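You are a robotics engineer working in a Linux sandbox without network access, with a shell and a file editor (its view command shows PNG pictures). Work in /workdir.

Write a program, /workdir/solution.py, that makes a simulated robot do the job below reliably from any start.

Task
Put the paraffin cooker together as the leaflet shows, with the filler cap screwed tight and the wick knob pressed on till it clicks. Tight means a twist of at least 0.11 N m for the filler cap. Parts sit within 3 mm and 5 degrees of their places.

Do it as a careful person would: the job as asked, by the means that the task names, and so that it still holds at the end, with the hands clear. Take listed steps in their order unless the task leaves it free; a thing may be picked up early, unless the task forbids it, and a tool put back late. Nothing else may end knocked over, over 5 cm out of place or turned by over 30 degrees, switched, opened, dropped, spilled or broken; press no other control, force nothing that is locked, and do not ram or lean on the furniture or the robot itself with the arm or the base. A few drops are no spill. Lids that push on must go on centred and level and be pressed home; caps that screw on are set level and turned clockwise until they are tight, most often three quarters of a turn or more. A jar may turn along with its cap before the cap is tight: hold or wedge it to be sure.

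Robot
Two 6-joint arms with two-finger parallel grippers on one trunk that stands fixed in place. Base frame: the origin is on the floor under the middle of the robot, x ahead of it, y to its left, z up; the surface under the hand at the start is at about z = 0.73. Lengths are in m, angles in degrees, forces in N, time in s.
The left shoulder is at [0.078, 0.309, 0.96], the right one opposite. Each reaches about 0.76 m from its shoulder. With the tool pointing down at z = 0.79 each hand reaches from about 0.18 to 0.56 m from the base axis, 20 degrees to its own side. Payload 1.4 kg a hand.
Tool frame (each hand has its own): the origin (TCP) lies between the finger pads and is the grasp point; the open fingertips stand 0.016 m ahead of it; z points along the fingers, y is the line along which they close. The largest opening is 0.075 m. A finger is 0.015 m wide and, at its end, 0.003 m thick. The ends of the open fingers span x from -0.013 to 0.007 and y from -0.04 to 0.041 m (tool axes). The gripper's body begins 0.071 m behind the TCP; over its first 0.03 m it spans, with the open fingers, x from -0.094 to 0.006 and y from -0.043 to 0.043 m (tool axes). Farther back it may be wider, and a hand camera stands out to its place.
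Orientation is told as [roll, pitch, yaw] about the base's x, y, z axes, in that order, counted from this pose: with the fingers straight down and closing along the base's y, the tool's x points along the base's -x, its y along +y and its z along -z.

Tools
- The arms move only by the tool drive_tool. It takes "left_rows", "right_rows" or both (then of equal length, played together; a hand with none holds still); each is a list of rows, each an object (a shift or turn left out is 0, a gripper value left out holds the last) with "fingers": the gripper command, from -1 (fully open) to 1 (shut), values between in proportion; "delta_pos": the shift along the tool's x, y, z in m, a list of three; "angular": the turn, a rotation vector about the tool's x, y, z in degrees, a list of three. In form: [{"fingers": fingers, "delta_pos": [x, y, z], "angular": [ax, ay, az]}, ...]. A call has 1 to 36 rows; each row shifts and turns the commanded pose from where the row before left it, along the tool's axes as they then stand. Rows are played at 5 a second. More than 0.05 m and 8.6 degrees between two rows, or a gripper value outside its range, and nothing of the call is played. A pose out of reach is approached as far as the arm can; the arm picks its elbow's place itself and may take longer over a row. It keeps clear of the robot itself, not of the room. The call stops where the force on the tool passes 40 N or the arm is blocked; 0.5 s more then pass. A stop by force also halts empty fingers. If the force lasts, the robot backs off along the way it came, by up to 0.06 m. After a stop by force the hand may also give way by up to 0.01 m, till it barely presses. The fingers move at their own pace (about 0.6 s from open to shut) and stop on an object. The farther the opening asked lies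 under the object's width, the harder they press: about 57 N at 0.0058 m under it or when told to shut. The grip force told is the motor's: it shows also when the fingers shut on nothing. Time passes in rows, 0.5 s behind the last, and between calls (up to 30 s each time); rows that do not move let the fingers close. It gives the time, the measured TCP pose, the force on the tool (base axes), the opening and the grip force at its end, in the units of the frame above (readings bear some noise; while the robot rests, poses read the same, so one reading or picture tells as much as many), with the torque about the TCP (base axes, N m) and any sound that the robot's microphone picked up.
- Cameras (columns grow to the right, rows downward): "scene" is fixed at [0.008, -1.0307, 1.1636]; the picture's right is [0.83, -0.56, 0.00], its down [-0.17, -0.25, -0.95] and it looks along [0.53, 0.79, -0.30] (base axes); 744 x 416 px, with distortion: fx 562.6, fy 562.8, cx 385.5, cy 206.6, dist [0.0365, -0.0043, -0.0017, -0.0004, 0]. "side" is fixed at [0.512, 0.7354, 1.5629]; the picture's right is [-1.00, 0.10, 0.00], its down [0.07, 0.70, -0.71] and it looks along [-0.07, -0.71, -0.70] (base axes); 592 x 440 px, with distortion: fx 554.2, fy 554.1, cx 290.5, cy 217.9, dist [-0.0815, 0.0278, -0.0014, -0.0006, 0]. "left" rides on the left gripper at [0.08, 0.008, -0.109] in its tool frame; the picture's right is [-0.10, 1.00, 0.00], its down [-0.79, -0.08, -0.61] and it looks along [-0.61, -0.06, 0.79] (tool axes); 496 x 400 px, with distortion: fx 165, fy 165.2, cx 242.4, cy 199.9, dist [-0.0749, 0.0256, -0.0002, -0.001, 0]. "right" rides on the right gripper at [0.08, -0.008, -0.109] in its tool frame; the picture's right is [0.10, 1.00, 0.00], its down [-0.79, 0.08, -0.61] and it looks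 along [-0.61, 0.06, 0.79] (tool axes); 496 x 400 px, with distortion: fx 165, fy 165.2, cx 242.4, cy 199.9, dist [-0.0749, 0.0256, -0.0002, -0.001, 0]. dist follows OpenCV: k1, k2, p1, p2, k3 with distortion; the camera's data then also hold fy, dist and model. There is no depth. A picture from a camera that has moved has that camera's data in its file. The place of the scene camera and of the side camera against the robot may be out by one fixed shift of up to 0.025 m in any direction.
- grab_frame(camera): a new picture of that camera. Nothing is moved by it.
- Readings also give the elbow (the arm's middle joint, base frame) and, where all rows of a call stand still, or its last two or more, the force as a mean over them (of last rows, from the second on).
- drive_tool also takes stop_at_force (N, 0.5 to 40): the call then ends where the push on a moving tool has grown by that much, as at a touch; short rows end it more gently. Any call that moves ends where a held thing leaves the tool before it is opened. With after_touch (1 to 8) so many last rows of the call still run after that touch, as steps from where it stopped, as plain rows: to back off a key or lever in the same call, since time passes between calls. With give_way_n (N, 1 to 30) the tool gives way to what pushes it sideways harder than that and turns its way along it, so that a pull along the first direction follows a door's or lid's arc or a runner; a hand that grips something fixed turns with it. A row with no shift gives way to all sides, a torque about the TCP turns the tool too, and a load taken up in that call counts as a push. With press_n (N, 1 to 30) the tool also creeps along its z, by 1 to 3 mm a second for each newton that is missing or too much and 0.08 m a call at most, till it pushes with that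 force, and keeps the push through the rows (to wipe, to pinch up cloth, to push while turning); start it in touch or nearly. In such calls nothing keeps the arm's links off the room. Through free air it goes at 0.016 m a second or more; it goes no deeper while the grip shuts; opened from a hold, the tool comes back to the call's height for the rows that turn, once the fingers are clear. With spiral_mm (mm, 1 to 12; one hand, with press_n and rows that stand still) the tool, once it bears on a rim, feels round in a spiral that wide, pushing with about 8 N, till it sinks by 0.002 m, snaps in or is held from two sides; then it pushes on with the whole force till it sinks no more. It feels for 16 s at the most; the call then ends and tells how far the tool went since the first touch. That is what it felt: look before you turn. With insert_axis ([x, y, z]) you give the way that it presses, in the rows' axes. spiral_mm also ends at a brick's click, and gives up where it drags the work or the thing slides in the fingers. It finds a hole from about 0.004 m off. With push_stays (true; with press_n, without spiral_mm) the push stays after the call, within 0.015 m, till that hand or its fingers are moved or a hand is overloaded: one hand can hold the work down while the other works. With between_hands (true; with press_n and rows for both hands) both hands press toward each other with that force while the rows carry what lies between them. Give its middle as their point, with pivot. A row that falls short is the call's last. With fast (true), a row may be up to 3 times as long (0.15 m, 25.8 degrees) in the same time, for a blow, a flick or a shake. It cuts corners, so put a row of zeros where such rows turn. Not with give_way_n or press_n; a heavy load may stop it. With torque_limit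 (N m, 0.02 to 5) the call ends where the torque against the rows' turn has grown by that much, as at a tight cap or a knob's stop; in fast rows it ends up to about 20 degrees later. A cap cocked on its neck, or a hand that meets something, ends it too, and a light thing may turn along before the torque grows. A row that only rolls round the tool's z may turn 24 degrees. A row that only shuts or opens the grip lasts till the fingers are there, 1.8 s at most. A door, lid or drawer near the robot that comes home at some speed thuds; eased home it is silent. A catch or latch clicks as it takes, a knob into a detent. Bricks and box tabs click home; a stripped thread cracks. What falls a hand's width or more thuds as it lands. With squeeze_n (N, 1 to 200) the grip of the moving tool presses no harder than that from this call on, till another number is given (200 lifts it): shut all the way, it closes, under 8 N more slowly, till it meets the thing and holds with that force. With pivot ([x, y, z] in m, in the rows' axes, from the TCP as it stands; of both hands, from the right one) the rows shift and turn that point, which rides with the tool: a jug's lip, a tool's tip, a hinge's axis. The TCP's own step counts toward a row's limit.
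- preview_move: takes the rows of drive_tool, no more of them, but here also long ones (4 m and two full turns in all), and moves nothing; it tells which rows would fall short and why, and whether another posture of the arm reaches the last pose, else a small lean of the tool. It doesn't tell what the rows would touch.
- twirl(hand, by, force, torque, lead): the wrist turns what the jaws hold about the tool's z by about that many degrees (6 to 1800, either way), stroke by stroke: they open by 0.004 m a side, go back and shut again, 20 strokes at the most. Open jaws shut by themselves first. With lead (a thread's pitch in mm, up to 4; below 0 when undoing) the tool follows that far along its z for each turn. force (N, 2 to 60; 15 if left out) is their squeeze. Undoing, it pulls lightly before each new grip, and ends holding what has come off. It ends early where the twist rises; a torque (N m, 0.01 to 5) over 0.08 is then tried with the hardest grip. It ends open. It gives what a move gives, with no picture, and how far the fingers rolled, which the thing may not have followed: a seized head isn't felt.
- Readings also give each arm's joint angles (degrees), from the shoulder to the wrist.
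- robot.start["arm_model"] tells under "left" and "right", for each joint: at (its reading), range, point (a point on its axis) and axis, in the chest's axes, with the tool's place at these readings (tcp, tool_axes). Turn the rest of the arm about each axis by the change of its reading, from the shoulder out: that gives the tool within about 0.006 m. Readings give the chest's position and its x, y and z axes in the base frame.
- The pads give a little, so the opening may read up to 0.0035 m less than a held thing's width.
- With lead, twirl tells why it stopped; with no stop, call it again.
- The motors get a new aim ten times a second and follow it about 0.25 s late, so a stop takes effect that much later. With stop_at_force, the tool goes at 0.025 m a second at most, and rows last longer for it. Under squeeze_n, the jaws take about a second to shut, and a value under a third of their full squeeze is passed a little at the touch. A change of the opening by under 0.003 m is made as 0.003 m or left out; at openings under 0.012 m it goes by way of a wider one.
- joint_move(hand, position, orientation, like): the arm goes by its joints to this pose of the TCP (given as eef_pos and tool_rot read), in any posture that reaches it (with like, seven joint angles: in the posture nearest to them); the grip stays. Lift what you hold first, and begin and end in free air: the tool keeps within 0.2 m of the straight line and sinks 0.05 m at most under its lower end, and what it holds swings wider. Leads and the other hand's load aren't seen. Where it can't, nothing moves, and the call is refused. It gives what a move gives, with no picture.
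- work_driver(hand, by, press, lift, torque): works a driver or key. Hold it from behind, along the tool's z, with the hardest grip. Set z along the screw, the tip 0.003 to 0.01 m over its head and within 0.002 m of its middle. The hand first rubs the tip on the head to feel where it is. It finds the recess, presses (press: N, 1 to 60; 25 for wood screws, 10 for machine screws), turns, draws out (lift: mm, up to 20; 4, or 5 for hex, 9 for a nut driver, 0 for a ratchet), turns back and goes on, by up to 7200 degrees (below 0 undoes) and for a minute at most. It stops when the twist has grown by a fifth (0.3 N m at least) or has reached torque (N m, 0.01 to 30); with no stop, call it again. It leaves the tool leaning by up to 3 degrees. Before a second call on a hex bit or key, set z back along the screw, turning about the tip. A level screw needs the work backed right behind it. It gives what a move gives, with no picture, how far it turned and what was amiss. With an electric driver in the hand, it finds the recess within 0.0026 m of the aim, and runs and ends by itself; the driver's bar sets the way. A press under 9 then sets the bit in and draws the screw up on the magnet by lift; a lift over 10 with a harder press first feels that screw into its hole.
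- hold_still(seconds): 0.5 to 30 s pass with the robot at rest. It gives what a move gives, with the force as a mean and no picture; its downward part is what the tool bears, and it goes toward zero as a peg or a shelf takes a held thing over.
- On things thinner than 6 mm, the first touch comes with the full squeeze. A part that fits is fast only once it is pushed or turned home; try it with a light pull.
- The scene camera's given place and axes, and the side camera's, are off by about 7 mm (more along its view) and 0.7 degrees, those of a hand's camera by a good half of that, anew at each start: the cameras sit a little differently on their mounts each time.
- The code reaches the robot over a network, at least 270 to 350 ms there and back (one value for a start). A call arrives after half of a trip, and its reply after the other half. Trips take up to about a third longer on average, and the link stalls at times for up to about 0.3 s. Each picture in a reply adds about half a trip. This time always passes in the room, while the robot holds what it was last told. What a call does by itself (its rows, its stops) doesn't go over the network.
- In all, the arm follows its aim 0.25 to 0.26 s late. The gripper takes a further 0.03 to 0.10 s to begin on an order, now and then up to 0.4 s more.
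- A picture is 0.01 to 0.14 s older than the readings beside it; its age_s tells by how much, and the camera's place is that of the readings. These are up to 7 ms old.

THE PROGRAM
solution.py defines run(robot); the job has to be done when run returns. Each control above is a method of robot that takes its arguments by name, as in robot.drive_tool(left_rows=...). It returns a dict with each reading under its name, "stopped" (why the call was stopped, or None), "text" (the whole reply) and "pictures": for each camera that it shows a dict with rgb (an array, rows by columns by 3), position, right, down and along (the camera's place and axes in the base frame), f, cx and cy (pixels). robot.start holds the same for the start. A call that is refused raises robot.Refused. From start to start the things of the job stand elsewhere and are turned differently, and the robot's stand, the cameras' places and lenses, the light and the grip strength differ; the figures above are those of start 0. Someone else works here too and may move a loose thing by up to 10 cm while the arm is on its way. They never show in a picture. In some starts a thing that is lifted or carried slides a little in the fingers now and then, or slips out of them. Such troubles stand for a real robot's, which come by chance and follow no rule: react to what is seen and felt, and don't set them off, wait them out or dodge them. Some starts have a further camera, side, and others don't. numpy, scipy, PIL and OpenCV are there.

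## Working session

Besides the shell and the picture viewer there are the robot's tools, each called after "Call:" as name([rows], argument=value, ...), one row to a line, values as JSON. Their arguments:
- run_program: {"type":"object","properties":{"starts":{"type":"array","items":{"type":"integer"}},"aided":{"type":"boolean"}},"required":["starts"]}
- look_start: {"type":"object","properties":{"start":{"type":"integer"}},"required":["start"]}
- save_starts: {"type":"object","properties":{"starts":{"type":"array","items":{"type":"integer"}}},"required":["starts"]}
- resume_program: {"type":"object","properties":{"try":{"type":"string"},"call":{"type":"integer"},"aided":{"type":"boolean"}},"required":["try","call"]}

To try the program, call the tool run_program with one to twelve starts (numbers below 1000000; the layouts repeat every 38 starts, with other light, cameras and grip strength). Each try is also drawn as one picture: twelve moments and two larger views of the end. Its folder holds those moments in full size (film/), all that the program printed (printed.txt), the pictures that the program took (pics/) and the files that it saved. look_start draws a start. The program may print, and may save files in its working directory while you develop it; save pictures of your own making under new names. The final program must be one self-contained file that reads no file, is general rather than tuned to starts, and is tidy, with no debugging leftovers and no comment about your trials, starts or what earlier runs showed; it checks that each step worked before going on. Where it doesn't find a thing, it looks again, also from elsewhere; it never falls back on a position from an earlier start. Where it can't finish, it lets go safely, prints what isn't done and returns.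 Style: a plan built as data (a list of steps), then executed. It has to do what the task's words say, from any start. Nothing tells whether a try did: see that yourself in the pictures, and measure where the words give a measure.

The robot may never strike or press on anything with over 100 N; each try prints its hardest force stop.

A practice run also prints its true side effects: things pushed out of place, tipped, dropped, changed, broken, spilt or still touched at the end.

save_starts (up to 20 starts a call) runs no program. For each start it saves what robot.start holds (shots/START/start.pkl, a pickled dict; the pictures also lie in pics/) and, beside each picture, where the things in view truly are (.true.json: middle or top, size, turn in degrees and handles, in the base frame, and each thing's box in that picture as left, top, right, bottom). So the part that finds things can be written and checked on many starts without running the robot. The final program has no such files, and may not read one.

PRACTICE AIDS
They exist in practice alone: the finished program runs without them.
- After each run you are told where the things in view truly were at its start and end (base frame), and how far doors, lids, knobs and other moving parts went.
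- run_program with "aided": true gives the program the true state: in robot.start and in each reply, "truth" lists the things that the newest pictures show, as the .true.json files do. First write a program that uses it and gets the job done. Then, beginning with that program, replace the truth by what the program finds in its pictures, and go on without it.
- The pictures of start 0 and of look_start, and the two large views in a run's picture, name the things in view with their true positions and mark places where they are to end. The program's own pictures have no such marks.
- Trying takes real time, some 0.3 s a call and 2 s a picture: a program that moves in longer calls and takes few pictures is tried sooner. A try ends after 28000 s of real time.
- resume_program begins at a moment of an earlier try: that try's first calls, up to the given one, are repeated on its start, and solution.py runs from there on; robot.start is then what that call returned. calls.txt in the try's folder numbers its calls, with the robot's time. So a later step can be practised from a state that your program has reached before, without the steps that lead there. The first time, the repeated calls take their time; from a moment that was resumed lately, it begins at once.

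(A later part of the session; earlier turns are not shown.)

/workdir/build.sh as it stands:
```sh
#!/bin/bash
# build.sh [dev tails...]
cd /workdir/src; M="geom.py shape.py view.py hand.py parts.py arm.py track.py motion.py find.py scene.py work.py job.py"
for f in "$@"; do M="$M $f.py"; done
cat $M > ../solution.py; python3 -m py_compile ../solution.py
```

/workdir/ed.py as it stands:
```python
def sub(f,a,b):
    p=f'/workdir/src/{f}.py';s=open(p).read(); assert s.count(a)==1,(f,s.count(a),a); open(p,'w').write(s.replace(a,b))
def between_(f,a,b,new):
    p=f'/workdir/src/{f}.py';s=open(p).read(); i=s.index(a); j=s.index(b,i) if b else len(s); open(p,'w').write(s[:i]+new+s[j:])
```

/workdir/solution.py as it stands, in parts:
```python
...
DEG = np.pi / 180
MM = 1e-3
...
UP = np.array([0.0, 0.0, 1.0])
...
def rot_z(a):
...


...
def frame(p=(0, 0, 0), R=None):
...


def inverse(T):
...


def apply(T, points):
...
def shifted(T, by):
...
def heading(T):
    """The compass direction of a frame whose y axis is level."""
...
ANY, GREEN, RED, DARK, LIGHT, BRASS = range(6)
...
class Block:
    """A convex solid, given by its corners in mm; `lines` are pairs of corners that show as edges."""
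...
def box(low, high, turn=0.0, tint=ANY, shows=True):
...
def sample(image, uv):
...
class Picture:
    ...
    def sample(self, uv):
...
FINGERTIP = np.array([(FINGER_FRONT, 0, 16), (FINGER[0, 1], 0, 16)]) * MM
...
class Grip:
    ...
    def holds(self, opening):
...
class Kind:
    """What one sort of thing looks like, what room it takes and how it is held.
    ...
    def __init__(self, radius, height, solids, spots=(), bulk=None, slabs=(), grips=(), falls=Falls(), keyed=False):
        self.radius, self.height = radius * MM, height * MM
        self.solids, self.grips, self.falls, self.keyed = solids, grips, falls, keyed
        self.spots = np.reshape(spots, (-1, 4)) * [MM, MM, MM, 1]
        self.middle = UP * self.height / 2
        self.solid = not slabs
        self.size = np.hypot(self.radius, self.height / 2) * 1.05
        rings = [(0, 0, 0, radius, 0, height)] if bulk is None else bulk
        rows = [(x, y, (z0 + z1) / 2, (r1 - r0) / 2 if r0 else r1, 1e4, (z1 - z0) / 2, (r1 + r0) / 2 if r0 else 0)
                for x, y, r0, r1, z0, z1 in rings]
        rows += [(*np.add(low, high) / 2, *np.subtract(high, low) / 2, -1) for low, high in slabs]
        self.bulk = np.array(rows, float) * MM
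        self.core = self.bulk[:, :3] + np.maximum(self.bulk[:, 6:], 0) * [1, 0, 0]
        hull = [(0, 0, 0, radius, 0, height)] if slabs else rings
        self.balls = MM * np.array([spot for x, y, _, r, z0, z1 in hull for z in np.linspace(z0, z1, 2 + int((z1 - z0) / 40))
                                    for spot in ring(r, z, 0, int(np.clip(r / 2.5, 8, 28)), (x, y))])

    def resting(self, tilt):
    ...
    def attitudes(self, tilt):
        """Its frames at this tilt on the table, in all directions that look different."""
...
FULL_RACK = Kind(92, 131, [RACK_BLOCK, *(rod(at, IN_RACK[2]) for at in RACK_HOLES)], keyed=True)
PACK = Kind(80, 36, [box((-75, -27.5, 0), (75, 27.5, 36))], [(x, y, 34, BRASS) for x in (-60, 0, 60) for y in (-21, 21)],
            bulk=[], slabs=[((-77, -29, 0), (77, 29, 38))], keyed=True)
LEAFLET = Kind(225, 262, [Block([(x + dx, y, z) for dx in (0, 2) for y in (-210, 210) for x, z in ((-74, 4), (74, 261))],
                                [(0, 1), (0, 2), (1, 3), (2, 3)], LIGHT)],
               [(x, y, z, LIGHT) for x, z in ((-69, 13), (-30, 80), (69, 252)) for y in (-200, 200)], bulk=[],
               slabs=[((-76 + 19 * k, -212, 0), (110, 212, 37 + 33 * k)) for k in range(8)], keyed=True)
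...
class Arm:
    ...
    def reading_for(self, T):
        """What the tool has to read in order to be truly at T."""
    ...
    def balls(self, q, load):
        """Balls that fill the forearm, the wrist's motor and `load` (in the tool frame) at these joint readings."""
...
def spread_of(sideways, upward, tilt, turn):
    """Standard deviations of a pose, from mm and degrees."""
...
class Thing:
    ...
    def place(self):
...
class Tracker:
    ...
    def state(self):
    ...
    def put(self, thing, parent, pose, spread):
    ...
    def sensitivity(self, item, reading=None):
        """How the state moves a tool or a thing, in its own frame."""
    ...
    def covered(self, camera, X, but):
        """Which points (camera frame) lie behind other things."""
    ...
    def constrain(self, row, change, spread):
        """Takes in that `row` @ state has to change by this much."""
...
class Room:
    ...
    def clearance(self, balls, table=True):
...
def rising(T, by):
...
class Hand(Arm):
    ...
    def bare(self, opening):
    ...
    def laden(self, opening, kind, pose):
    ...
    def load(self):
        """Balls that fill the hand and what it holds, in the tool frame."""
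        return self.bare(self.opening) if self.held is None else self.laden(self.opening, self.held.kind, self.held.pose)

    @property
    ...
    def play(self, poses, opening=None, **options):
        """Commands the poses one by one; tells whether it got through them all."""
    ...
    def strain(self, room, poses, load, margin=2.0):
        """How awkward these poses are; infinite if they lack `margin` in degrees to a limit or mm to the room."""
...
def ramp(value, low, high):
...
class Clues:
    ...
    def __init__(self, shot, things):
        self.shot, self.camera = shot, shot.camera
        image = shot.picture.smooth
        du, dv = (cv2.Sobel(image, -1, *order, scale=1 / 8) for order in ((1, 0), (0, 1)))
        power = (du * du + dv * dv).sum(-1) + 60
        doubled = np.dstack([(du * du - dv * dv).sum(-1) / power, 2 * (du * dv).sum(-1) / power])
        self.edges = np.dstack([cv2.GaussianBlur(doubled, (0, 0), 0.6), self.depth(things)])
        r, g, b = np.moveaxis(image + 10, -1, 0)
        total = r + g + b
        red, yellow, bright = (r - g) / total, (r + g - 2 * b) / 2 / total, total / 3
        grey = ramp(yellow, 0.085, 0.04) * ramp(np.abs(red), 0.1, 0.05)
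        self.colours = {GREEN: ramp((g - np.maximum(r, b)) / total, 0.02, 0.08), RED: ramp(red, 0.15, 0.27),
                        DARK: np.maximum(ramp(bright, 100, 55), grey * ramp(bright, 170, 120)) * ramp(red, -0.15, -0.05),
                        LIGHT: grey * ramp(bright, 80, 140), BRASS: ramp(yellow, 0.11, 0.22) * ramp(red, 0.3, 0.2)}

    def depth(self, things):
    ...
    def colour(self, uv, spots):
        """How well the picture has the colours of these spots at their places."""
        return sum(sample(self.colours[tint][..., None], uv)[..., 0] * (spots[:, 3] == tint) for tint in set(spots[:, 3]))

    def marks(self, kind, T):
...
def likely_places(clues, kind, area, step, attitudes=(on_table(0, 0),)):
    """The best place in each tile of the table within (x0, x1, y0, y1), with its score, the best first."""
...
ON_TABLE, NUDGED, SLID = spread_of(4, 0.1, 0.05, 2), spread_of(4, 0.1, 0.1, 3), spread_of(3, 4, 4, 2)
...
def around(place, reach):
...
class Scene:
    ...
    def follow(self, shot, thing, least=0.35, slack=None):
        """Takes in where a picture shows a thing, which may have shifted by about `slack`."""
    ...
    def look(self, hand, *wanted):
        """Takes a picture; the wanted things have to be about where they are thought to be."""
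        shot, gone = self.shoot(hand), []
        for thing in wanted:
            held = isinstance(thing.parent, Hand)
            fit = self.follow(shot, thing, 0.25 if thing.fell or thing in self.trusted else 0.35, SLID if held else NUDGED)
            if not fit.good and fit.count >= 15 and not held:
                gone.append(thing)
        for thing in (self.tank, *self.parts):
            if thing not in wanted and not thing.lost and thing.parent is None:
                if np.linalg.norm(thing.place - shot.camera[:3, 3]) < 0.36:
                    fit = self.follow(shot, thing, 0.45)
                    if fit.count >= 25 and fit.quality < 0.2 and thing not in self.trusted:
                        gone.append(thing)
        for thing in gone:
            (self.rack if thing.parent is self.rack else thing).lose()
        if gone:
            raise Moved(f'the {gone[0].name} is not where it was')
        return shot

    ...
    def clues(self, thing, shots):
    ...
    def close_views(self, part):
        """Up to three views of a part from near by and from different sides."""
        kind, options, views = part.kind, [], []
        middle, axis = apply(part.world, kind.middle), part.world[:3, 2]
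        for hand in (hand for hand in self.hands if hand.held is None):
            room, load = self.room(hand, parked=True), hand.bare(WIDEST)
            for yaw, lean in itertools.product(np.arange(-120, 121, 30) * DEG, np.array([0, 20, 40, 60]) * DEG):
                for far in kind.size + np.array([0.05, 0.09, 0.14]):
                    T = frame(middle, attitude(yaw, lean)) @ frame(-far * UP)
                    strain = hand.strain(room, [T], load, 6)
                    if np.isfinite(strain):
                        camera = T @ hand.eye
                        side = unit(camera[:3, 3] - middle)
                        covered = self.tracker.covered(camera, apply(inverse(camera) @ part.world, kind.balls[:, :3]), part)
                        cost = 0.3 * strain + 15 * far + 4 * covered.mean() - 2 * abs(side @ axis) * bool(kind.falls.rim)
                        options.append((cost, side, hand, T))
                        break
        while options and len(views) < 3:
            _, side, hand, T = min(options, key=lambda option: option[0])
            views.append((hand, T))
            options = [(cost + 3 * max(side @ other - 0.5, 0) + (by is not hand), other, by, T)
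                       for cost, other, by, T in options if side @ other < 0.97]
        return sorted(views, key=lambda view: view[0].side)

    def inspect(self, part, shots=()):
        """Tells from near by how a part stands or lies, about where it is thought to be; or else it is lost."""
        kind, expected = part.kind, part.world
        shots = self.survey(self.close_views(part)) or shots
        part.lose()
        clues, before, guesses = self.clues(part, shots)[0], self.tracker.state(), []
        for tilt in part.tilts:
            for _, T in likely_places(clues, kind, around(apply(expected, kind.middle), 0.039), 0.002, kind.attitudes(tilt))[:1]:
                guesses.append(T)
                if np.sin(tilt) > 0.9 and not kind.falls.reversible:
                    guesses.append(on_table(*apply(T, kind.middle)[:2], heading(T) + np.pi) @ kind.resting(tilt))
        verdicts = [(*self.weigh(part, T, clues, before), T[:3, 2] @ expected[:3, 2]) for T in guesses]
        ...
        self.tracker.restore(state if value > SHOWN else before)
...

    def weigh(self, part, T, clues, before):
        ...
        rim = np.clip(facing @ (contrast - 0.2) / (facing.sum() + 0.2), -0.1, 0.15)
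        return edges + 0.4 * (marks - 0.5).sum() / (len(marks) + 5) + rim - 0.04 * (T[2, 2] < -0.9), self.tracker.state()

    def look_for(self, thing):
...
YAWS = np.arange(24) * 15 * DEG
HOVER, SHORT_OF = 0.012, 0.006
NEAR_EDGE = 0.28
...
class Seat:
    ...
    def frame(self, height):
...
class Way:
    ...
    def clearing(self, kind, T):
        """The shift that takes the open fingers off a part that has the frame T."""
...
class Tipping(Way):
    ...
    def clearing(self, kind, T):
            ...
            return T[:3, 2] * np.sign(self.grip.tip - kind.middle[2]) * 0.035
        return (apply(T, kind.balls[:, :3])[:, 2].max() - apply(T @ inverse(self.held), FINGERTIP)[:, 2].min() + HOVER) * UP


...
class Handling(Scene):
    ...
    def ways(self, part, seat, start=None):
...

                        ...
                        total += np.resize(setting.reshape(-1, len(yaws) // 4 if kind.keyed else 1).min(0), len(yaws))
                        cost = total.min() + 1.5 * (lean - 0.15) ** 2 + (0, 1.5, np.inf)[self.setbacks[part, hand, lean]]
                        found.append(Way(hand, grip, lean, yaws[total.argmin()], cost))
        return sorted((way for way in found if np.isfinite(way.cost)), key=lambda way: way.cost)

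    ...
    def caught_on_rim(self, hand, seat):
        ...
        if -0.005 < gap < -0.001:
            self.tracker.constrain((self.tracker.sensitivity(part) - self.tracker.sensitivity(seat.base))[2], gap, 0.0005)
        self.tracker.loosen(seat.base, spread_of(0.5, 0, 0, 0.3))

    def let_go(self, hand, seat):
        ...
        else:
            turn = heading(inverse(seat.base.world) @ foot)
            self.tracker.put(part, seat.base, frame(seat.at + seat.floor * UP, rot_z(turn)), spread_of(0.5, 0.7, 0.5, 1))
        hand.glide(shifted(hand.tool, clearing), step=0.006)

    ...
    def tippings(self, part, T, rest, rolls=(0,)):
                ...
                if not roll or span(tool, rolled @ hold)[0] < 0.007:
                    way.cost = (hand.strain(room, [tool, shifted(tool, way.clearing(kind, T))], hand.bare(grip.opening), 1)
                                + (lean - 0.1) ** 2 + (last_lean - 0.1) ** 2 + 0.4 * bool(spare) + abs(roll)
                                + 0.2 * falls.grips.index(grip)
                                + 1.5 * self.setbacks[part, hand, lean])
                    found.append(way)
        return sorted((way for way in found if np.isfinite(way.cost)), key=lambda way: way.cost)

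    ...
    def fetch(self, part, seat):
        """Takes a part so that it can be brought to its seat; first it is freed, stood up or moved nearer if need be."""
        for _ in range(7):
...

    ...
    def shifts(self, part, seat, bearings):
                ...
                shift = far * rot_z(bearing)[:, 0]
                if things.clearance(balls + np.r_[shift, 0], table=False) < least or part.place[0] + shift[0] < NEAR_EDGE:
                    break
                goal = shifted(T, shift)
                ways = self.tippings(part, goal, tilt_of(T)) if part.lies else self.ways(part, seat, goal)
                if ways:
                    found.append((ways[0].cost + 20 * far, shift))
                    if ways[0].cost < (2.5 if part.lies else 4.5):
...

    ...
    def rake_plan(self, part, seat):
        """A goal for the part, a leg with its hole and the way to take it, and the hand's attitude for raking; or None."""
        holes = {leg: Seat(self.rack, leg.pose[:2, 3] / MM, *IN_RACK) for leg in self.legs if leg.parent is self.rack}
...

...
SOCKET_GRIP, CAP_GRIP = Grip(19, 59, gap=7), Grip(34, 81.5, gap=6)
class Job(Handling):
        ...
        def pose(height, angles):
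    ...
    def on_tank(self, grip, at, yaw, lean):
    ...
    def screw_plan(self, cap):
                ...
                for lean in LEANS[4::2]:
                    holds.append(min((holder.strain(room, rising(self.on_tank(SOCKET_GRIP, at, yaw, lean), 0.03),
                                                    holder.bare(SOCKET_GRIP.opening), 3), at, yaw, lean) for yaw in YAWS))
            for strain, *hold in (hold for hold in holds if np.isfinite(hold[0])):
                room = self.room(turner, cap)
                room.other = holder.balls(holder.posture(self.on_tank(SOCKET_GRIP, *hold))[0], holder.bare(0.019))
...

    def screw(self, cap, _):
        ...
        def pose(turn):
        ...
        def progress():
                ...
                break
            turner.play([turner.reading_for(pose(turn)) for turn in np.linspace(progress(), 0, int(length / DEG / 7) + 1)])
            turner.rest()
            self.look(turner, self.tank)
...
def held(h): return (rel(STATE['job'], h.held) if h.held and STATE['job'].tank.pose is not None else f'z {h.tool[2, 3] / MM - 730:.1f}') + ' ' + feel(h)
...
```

```bash
cd /workdir; cat > e9.py <<'EOF'
from ed import *
sub('parts', """        self.balls = MM * np.array([spot for x, y, _, r, z0, z1 in hull for z in np.linspace(z0, z1, 2 + int((z1 - z0) / 40))
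""", """        self.balls = MM * np.array([spot for x, y, _, r, z0, z1 in hull
                                    for z in np.linspace(z0, z1, 2 + int((z1 - z0) / 40))
""")
sub('parts', """PACK = Kind(80, 36, [box((-75, -27.5, 0), (75, 27.5, 36))], [(x, y, 34, BRASS) for x in (-60, 0, 60) for y in (-21, 21)],
""", """PACK = Kind(80, 36, [box((-75, -27.5, 0), (75, 27.5, 36))],
            [(x, y, 34, BRASS) for x in (-60, 0, 60) for y in (-21, 21)],
""")
sub('parts', """LEAFLET = Kind(225, 262, [Block([(x + dx, y, z) for dx in (0, 2) for y in (-210, 210) for x, z in ((-74, 4), (74, 261))],
                                [(0, 1), (0, 2), (1, 3), (2, 3)], LIGHT)],
""", """LEAFLET_SHEET = Block([(x + dx, y, z) for dx in (0, 2) for y in (-210, 210) for x, z in ((-74, 4), (74, 261))],
                      [(0, 1), (0, 2), (1, 3), (2, 3)], LIGHT)
LEAFLET = Kind(225, 262, [LEAFLET_SHEET],
""")
sub('motion', """        return self.bare(self.opening) if self.held is None else self.laden(self.opening, self.held.kind, self.held.pose)
""", """        if self.held is None:
            return self.bare(self.opening)
        return self.laden(self.opening, self.held.kind, self.held.pose)
""")
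sub('find', """        self.colours = {GREEN: ramp((g - np.maximum(r, b)) / total, 0.02, 0.08), RED: ramp(red, 0.15, 0.27),
                        DARK: np.maximum(ramp(bright, 100, 55), grey * ramp(bright, 170, 120)) * ramp(red, -0.15, -0.05),
                        LIGHT: grey * ramp(bright, 80, 140), BRASS: ramp(yellow, 0.11, 0.22) * ramp(red, 0.3, 0.2)}
""", """        dark = np.maximum(ramp(bright, 100, 55), grey * ramp(bright, 170, 120)) * ramp(red, -0.15, -0.05)
        self.colours = {GREEN: ramp((g - np.maximum(r, b)) / total, 0.02, 0.08), RED: ramp(red, 0.15, 0.27), DARK: dark,
                        LIGHT: grey * ramp(bright, 80, 140), BRASS: ramp(yellow, 0.11, 0.22) * ramp(red, 0.3, 0.2)}
""")
sub('find', """        return sum(sample(self.colours[tint][..., None], uv)[..., 0] * (spots[:, 3] == tint) for tint in set(spots[:, 3]))
""", """        tints = spots[:, 3]
        return sum(sample(self.colours[tint][..., None], uv)[..., 0] * (tints == tint) for tint in set(tints))
""")
sub('scene', """            held = isinstance(thing.parent, Hand)
            fit = self.follow(shot, thing, 0.25 if thing.fell or thing in self.trusted else 0.35, SLID if held else NUDGED)
""", """            held, least = isinstance(thing.parent, Hand), 0.25 if thing.fell or thing in self.trusted else 0.35
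            fit = self.follow(shot, thing, least, SLID if held else NUDGED)
""")
sub('scene', """                        covered = self.tracker.covered(camera, apply(inverse(camera) @ part.world, kind.balls[:, :3]), part)
                        cost = 0.3 * strain + 15 * far + 4 * covered.mean() - 2 * abs(side @ axis) * bool(kind.falls.rim)
""", """                        outline = apply(inverse(camera) @ part.world, kind.balls[:, :3])
                        cost = (0.3 * strain + 15 * far + 4 * self.tracker.covered(camera, outline, part).mean()
                                - 2 * abs(side @ axis) * bool(kind.falls.rim))
""")
sub('scene', """        clues, before, guesses = self.clues(part, shots)[0], self.tracker.state(), []
        for tilt in part.tilts:
            for _, T in likely_places(clues, kind, around(apply(expected, kind.middle), 0.039), 0.002, kind.attitudes(tilt))[:1]:
""", """        clues, before = self.clues(part, shots)[0], self.tracker.state()
        area, guesses = around(apply(expected, kind.middle), 0.039), []
        for tilt in part.tilts:
            for _, T in likely_places(clues, kind, area, 0.002, kind.attitudes(tilt))[:1]:
""")
sub('scene', """        return edges + 0.4 * (marks - 0.5).sum() / (len(marks) + 5) + rim - 0.04 * (T[2, 2] < -0.9), self.tracker.state()
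""", """        value = edges + 0.4 * (marks - 0.5).sum() / (len(marks) + 5) + rim - 0.04 * (T[2, 2] < -0.9)
        return value, self.tracker.state()
""")
sub('work', """        return (apply(T, kind.balls[:, :3])[:, 2].max() - apply(T @ inverse(self.held), FINGERTIP)[:, 2].min() + HOVER) * UP
""", """        tips = apply(T @ inverse(self.held), FINGERTIP)
        return (apply(T, kind.balls[:, :3])[:, 2].max() - tips[:, 2].min() + HOVER) * UP
""")
sub('work', """                        cost = total.min() + 1.5 * (lean - 0.15) ** 2 + (0, 1.5, np.inf)[self.setbacks[part, hand, lean]]
""", """                        setback = (0, 1.5, np.inf)[self.setbacks[part, hand, lean]]
                        cost = total.min() + 1.5 * (lean - 0.15) ** 2 + setback
""")
sub('work', """            self.tracker.constrain((self.tracker.sensitivity(part) - self.tracker.sensitivity(seat.base))[2], gap, 0.0005)
""", """            height = (self.tracker.sensitivity(part) - self.tracker.sensitivity(seat.base))[2]
            self.tracker.constrain(height, gap, 0.0005)
""")
sub('work', """            turn = heading(inverse(seat.base.world) @ foot)
            self.tracker.put(part, seat.base, frame(seat.at + seat.floor * UP, rot_z(turn)), spread_of(0.5, 0.7, 0.5, 1))
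""", """            pose = frame(seat.at + seat.floor * UP, rot_z(heading(inverse(seat.base.world) @ foot)))
            self.tracker.put(part, seat.base, pose, spread_of(0.5, 0.7, 0.5, 1))
""")
sub('work', """                    way.cost = (hand.strain(room, [tool, shifted(tool, way.clearing(kind, T))], hand.bare(grip.opening), 1)
                                + (lean - 0.1) ** 2 + (last_lean - 0.1) ** 2 + 0.4 * bool(spare) + abs(roll)
                                + 0.2 * falls.grips.index(grip)
                                + 1.5 * self.setbacks[part, hand, lean])
""", """                    poses = tool, shifted(tool, way.clearing(kind, T))
                    way.cost = (hand.strain(room, poses, hand.bare(grip.opening), 1)
                                + (lean - 0.1) ** 2 + (last_lean - 0.1) ** 2 + 0.4 * bool(spare) + abs(roll)
                                + 0.2 * falls.grips.index(grip) + 1.5 * self.setbacks[part, hand, lean])
""")
sub('work', '''"""Takes a part so that it can be brought to its seat; first it is freed, stood up or moved nearer if need be."""''',
 '''"""Takes a part so that it can be brought to its seat; if need be it is first freed, stood up or moved."""''')
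sub('work', """                if things.clearance(balls + np.r_[shift, 0], table=False) < least or part.place[0] + shift[0] < NEAR_EDGE:
                    break
                goal = shifted(T, shift)
""", """                goal = shifted(T, shift)
                if goal[0, 3] < NEAR_EDGE or things.clearance(balls + np.r_[shift, 0], table=False) < least:
                    break
""")
sub('work', '''"""A goal for the part, a leg with its hole and the way to take it, and the hand's attitude for raking; or None."""''',
 '''"""A goal for the part, a leg with its hole, the way to take that and the attitude for raking; or None."""''')
sub('job', """                    holds.append(min((holder.strain(room, rising(self.on_tank(SOCKET_GRIP, at, yaw, lean), 0.03),
                                                    holder.bare(SOCKET_GRIP.opening), 3), at, yaw, lean) for yaw in YAWS))
""", """                    holds.append(min((holder.strain(room, rising(self.on_tank(SOCKET_GRIP, at, yaw, lean), 0.03),
                                                    holder.bare(SOCKET_GRIP.opening), 3), at, yaw, lean)
                                     for yaw in YAWS))
""")
sub('job', """            turner.play([turner.reading_for(pose(turn)) for turn in np.linspace(progress(), 0, int(length / DEG / 7) + 1)])
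""", """            way_back = np.linspace(progress(), 0, int(length / DEG / 7) + 1)
            turner.play([turner.reading_for(pose(turn)) for turn in way_back])
""")
EOF
python3 e9.py; ./build.sh; awk 'length>120{print FNR": "length}' solution.py; cat fake.py; export OMP_NUM_THREADS=1; time python3 fake.py 3 2>&1 | tail -5
```

```text
"""Offline planning over the layouts."""
import pickle,time
exec(''.join(open(f'/workdir/src/{f}.py').read() for f in 'geom shape view hand parts arm track motion find scene work job'.split()))
np.set_printoptions(precision=2,suppress=True,linewidth=200)
LAY=pickle.load(open('/workdir/v/layouts.pkl','rb'))
class Fake:
    Refused=Exception
    def __init__(s,start): s.start=pickle.load(open(f'/workdir/shots/{start}/start.pkl','rb'))
def setup(start,shift=(0,0)):
    job=Job(Fake(start));T=LAY[start];legs=sorted({tuple(t['centre']) for t in T if t['name']=='cooker leg'});P={p.name:p for p in job.parts}
    sp=spread_of(.6,.1,.05,.5)
    for t in T:
        th=job.tank if t['name']=='cooker tank' else P.get(t['name'])
        if th: job.tracker.put(th,None,on_table(*t['centre'][:2],(t['yaw']+90)*DEG),sp)
    rx,ry=np.mean(legs,0)[0],legs[0][1]
    job.tracker.put(job.rack,None,on_table(rx,ry),sp)
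    for leg,at in zip(job.legs,RACK_HOLES): job.tracker.put(leg,job.rack,frame(np.r_[at,6]*MM),sp)
    for o,at in zip(job.others,[(rx-.004,ry+.115),(rx+.222,job.tank.place[1]),(rx+.24,ry+.385)]): job.tracker.put(o,None,on_table(*at),sp)
    job.table=ConvexHull([t.place[:2] for t in (job.tank,*job.parts)]).equations
    for h,d in zip(job.hands,shift): h.errors[6]=d;h.errors[3]=d/.26;h.command=h.reading=h.chain(h.rest_joints)[0]
    return job,P
if __name__=='__main__':
    import sys
    for s in map(int,sys.argv[1:]):
        job,P=setup(s);t=time.time();o=[]
        for step in PLAN:
            part=P[step.name]
            if step.action=='screw':
                try: h,hold,lean,st=job.screw_plan(part);o.append(f'[{h.name[0]}{hold[2]/DEG:.0f} {lean/DEG:.0f}:{len(st)*10-10}]')
                except Trouble: o.append('[--]')
            if step.action!='put in': continue
            seats=[Seat(job.tank,at,*step.heights) for at in step.places]
            seat=max((x for x in seats if not job.is_taken(x,part)),key=lambda x:np.linalg.norm(x.frame(0)[:3,3]-job.hands[0].base))
            W=job.ways(part,seat)
            o.append(f'{W[0].hand.name[0]}{W[0].lean/DEG:.0f}/{W[0].cost:.1f}' if W else '--')
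            job.tracker.put(part,job.tank,frame(seat.at+seat.floor*UP),spread_of(1,1,1,1))
        print(f'{s:2d}',' '.join(f'{x:7s}' for x in o),round(time.time()-t),flush=True)
 3 l35/2.8 r28/2.5 l35/2.8 [r48 28:120] r35/5.3 r20/1.6 r28/1.8 r28/3.1 r48/4.5 l62/5.1 l48/3.2 l48/3.2 l48/2.5 l48/4.1 r28/2.8 5
real	0m5.531s
user	0m5.432s
sys	0m0.064s
```

```bash
cd /workdir; ./build.sh devlog
```

```text
(no output)
```

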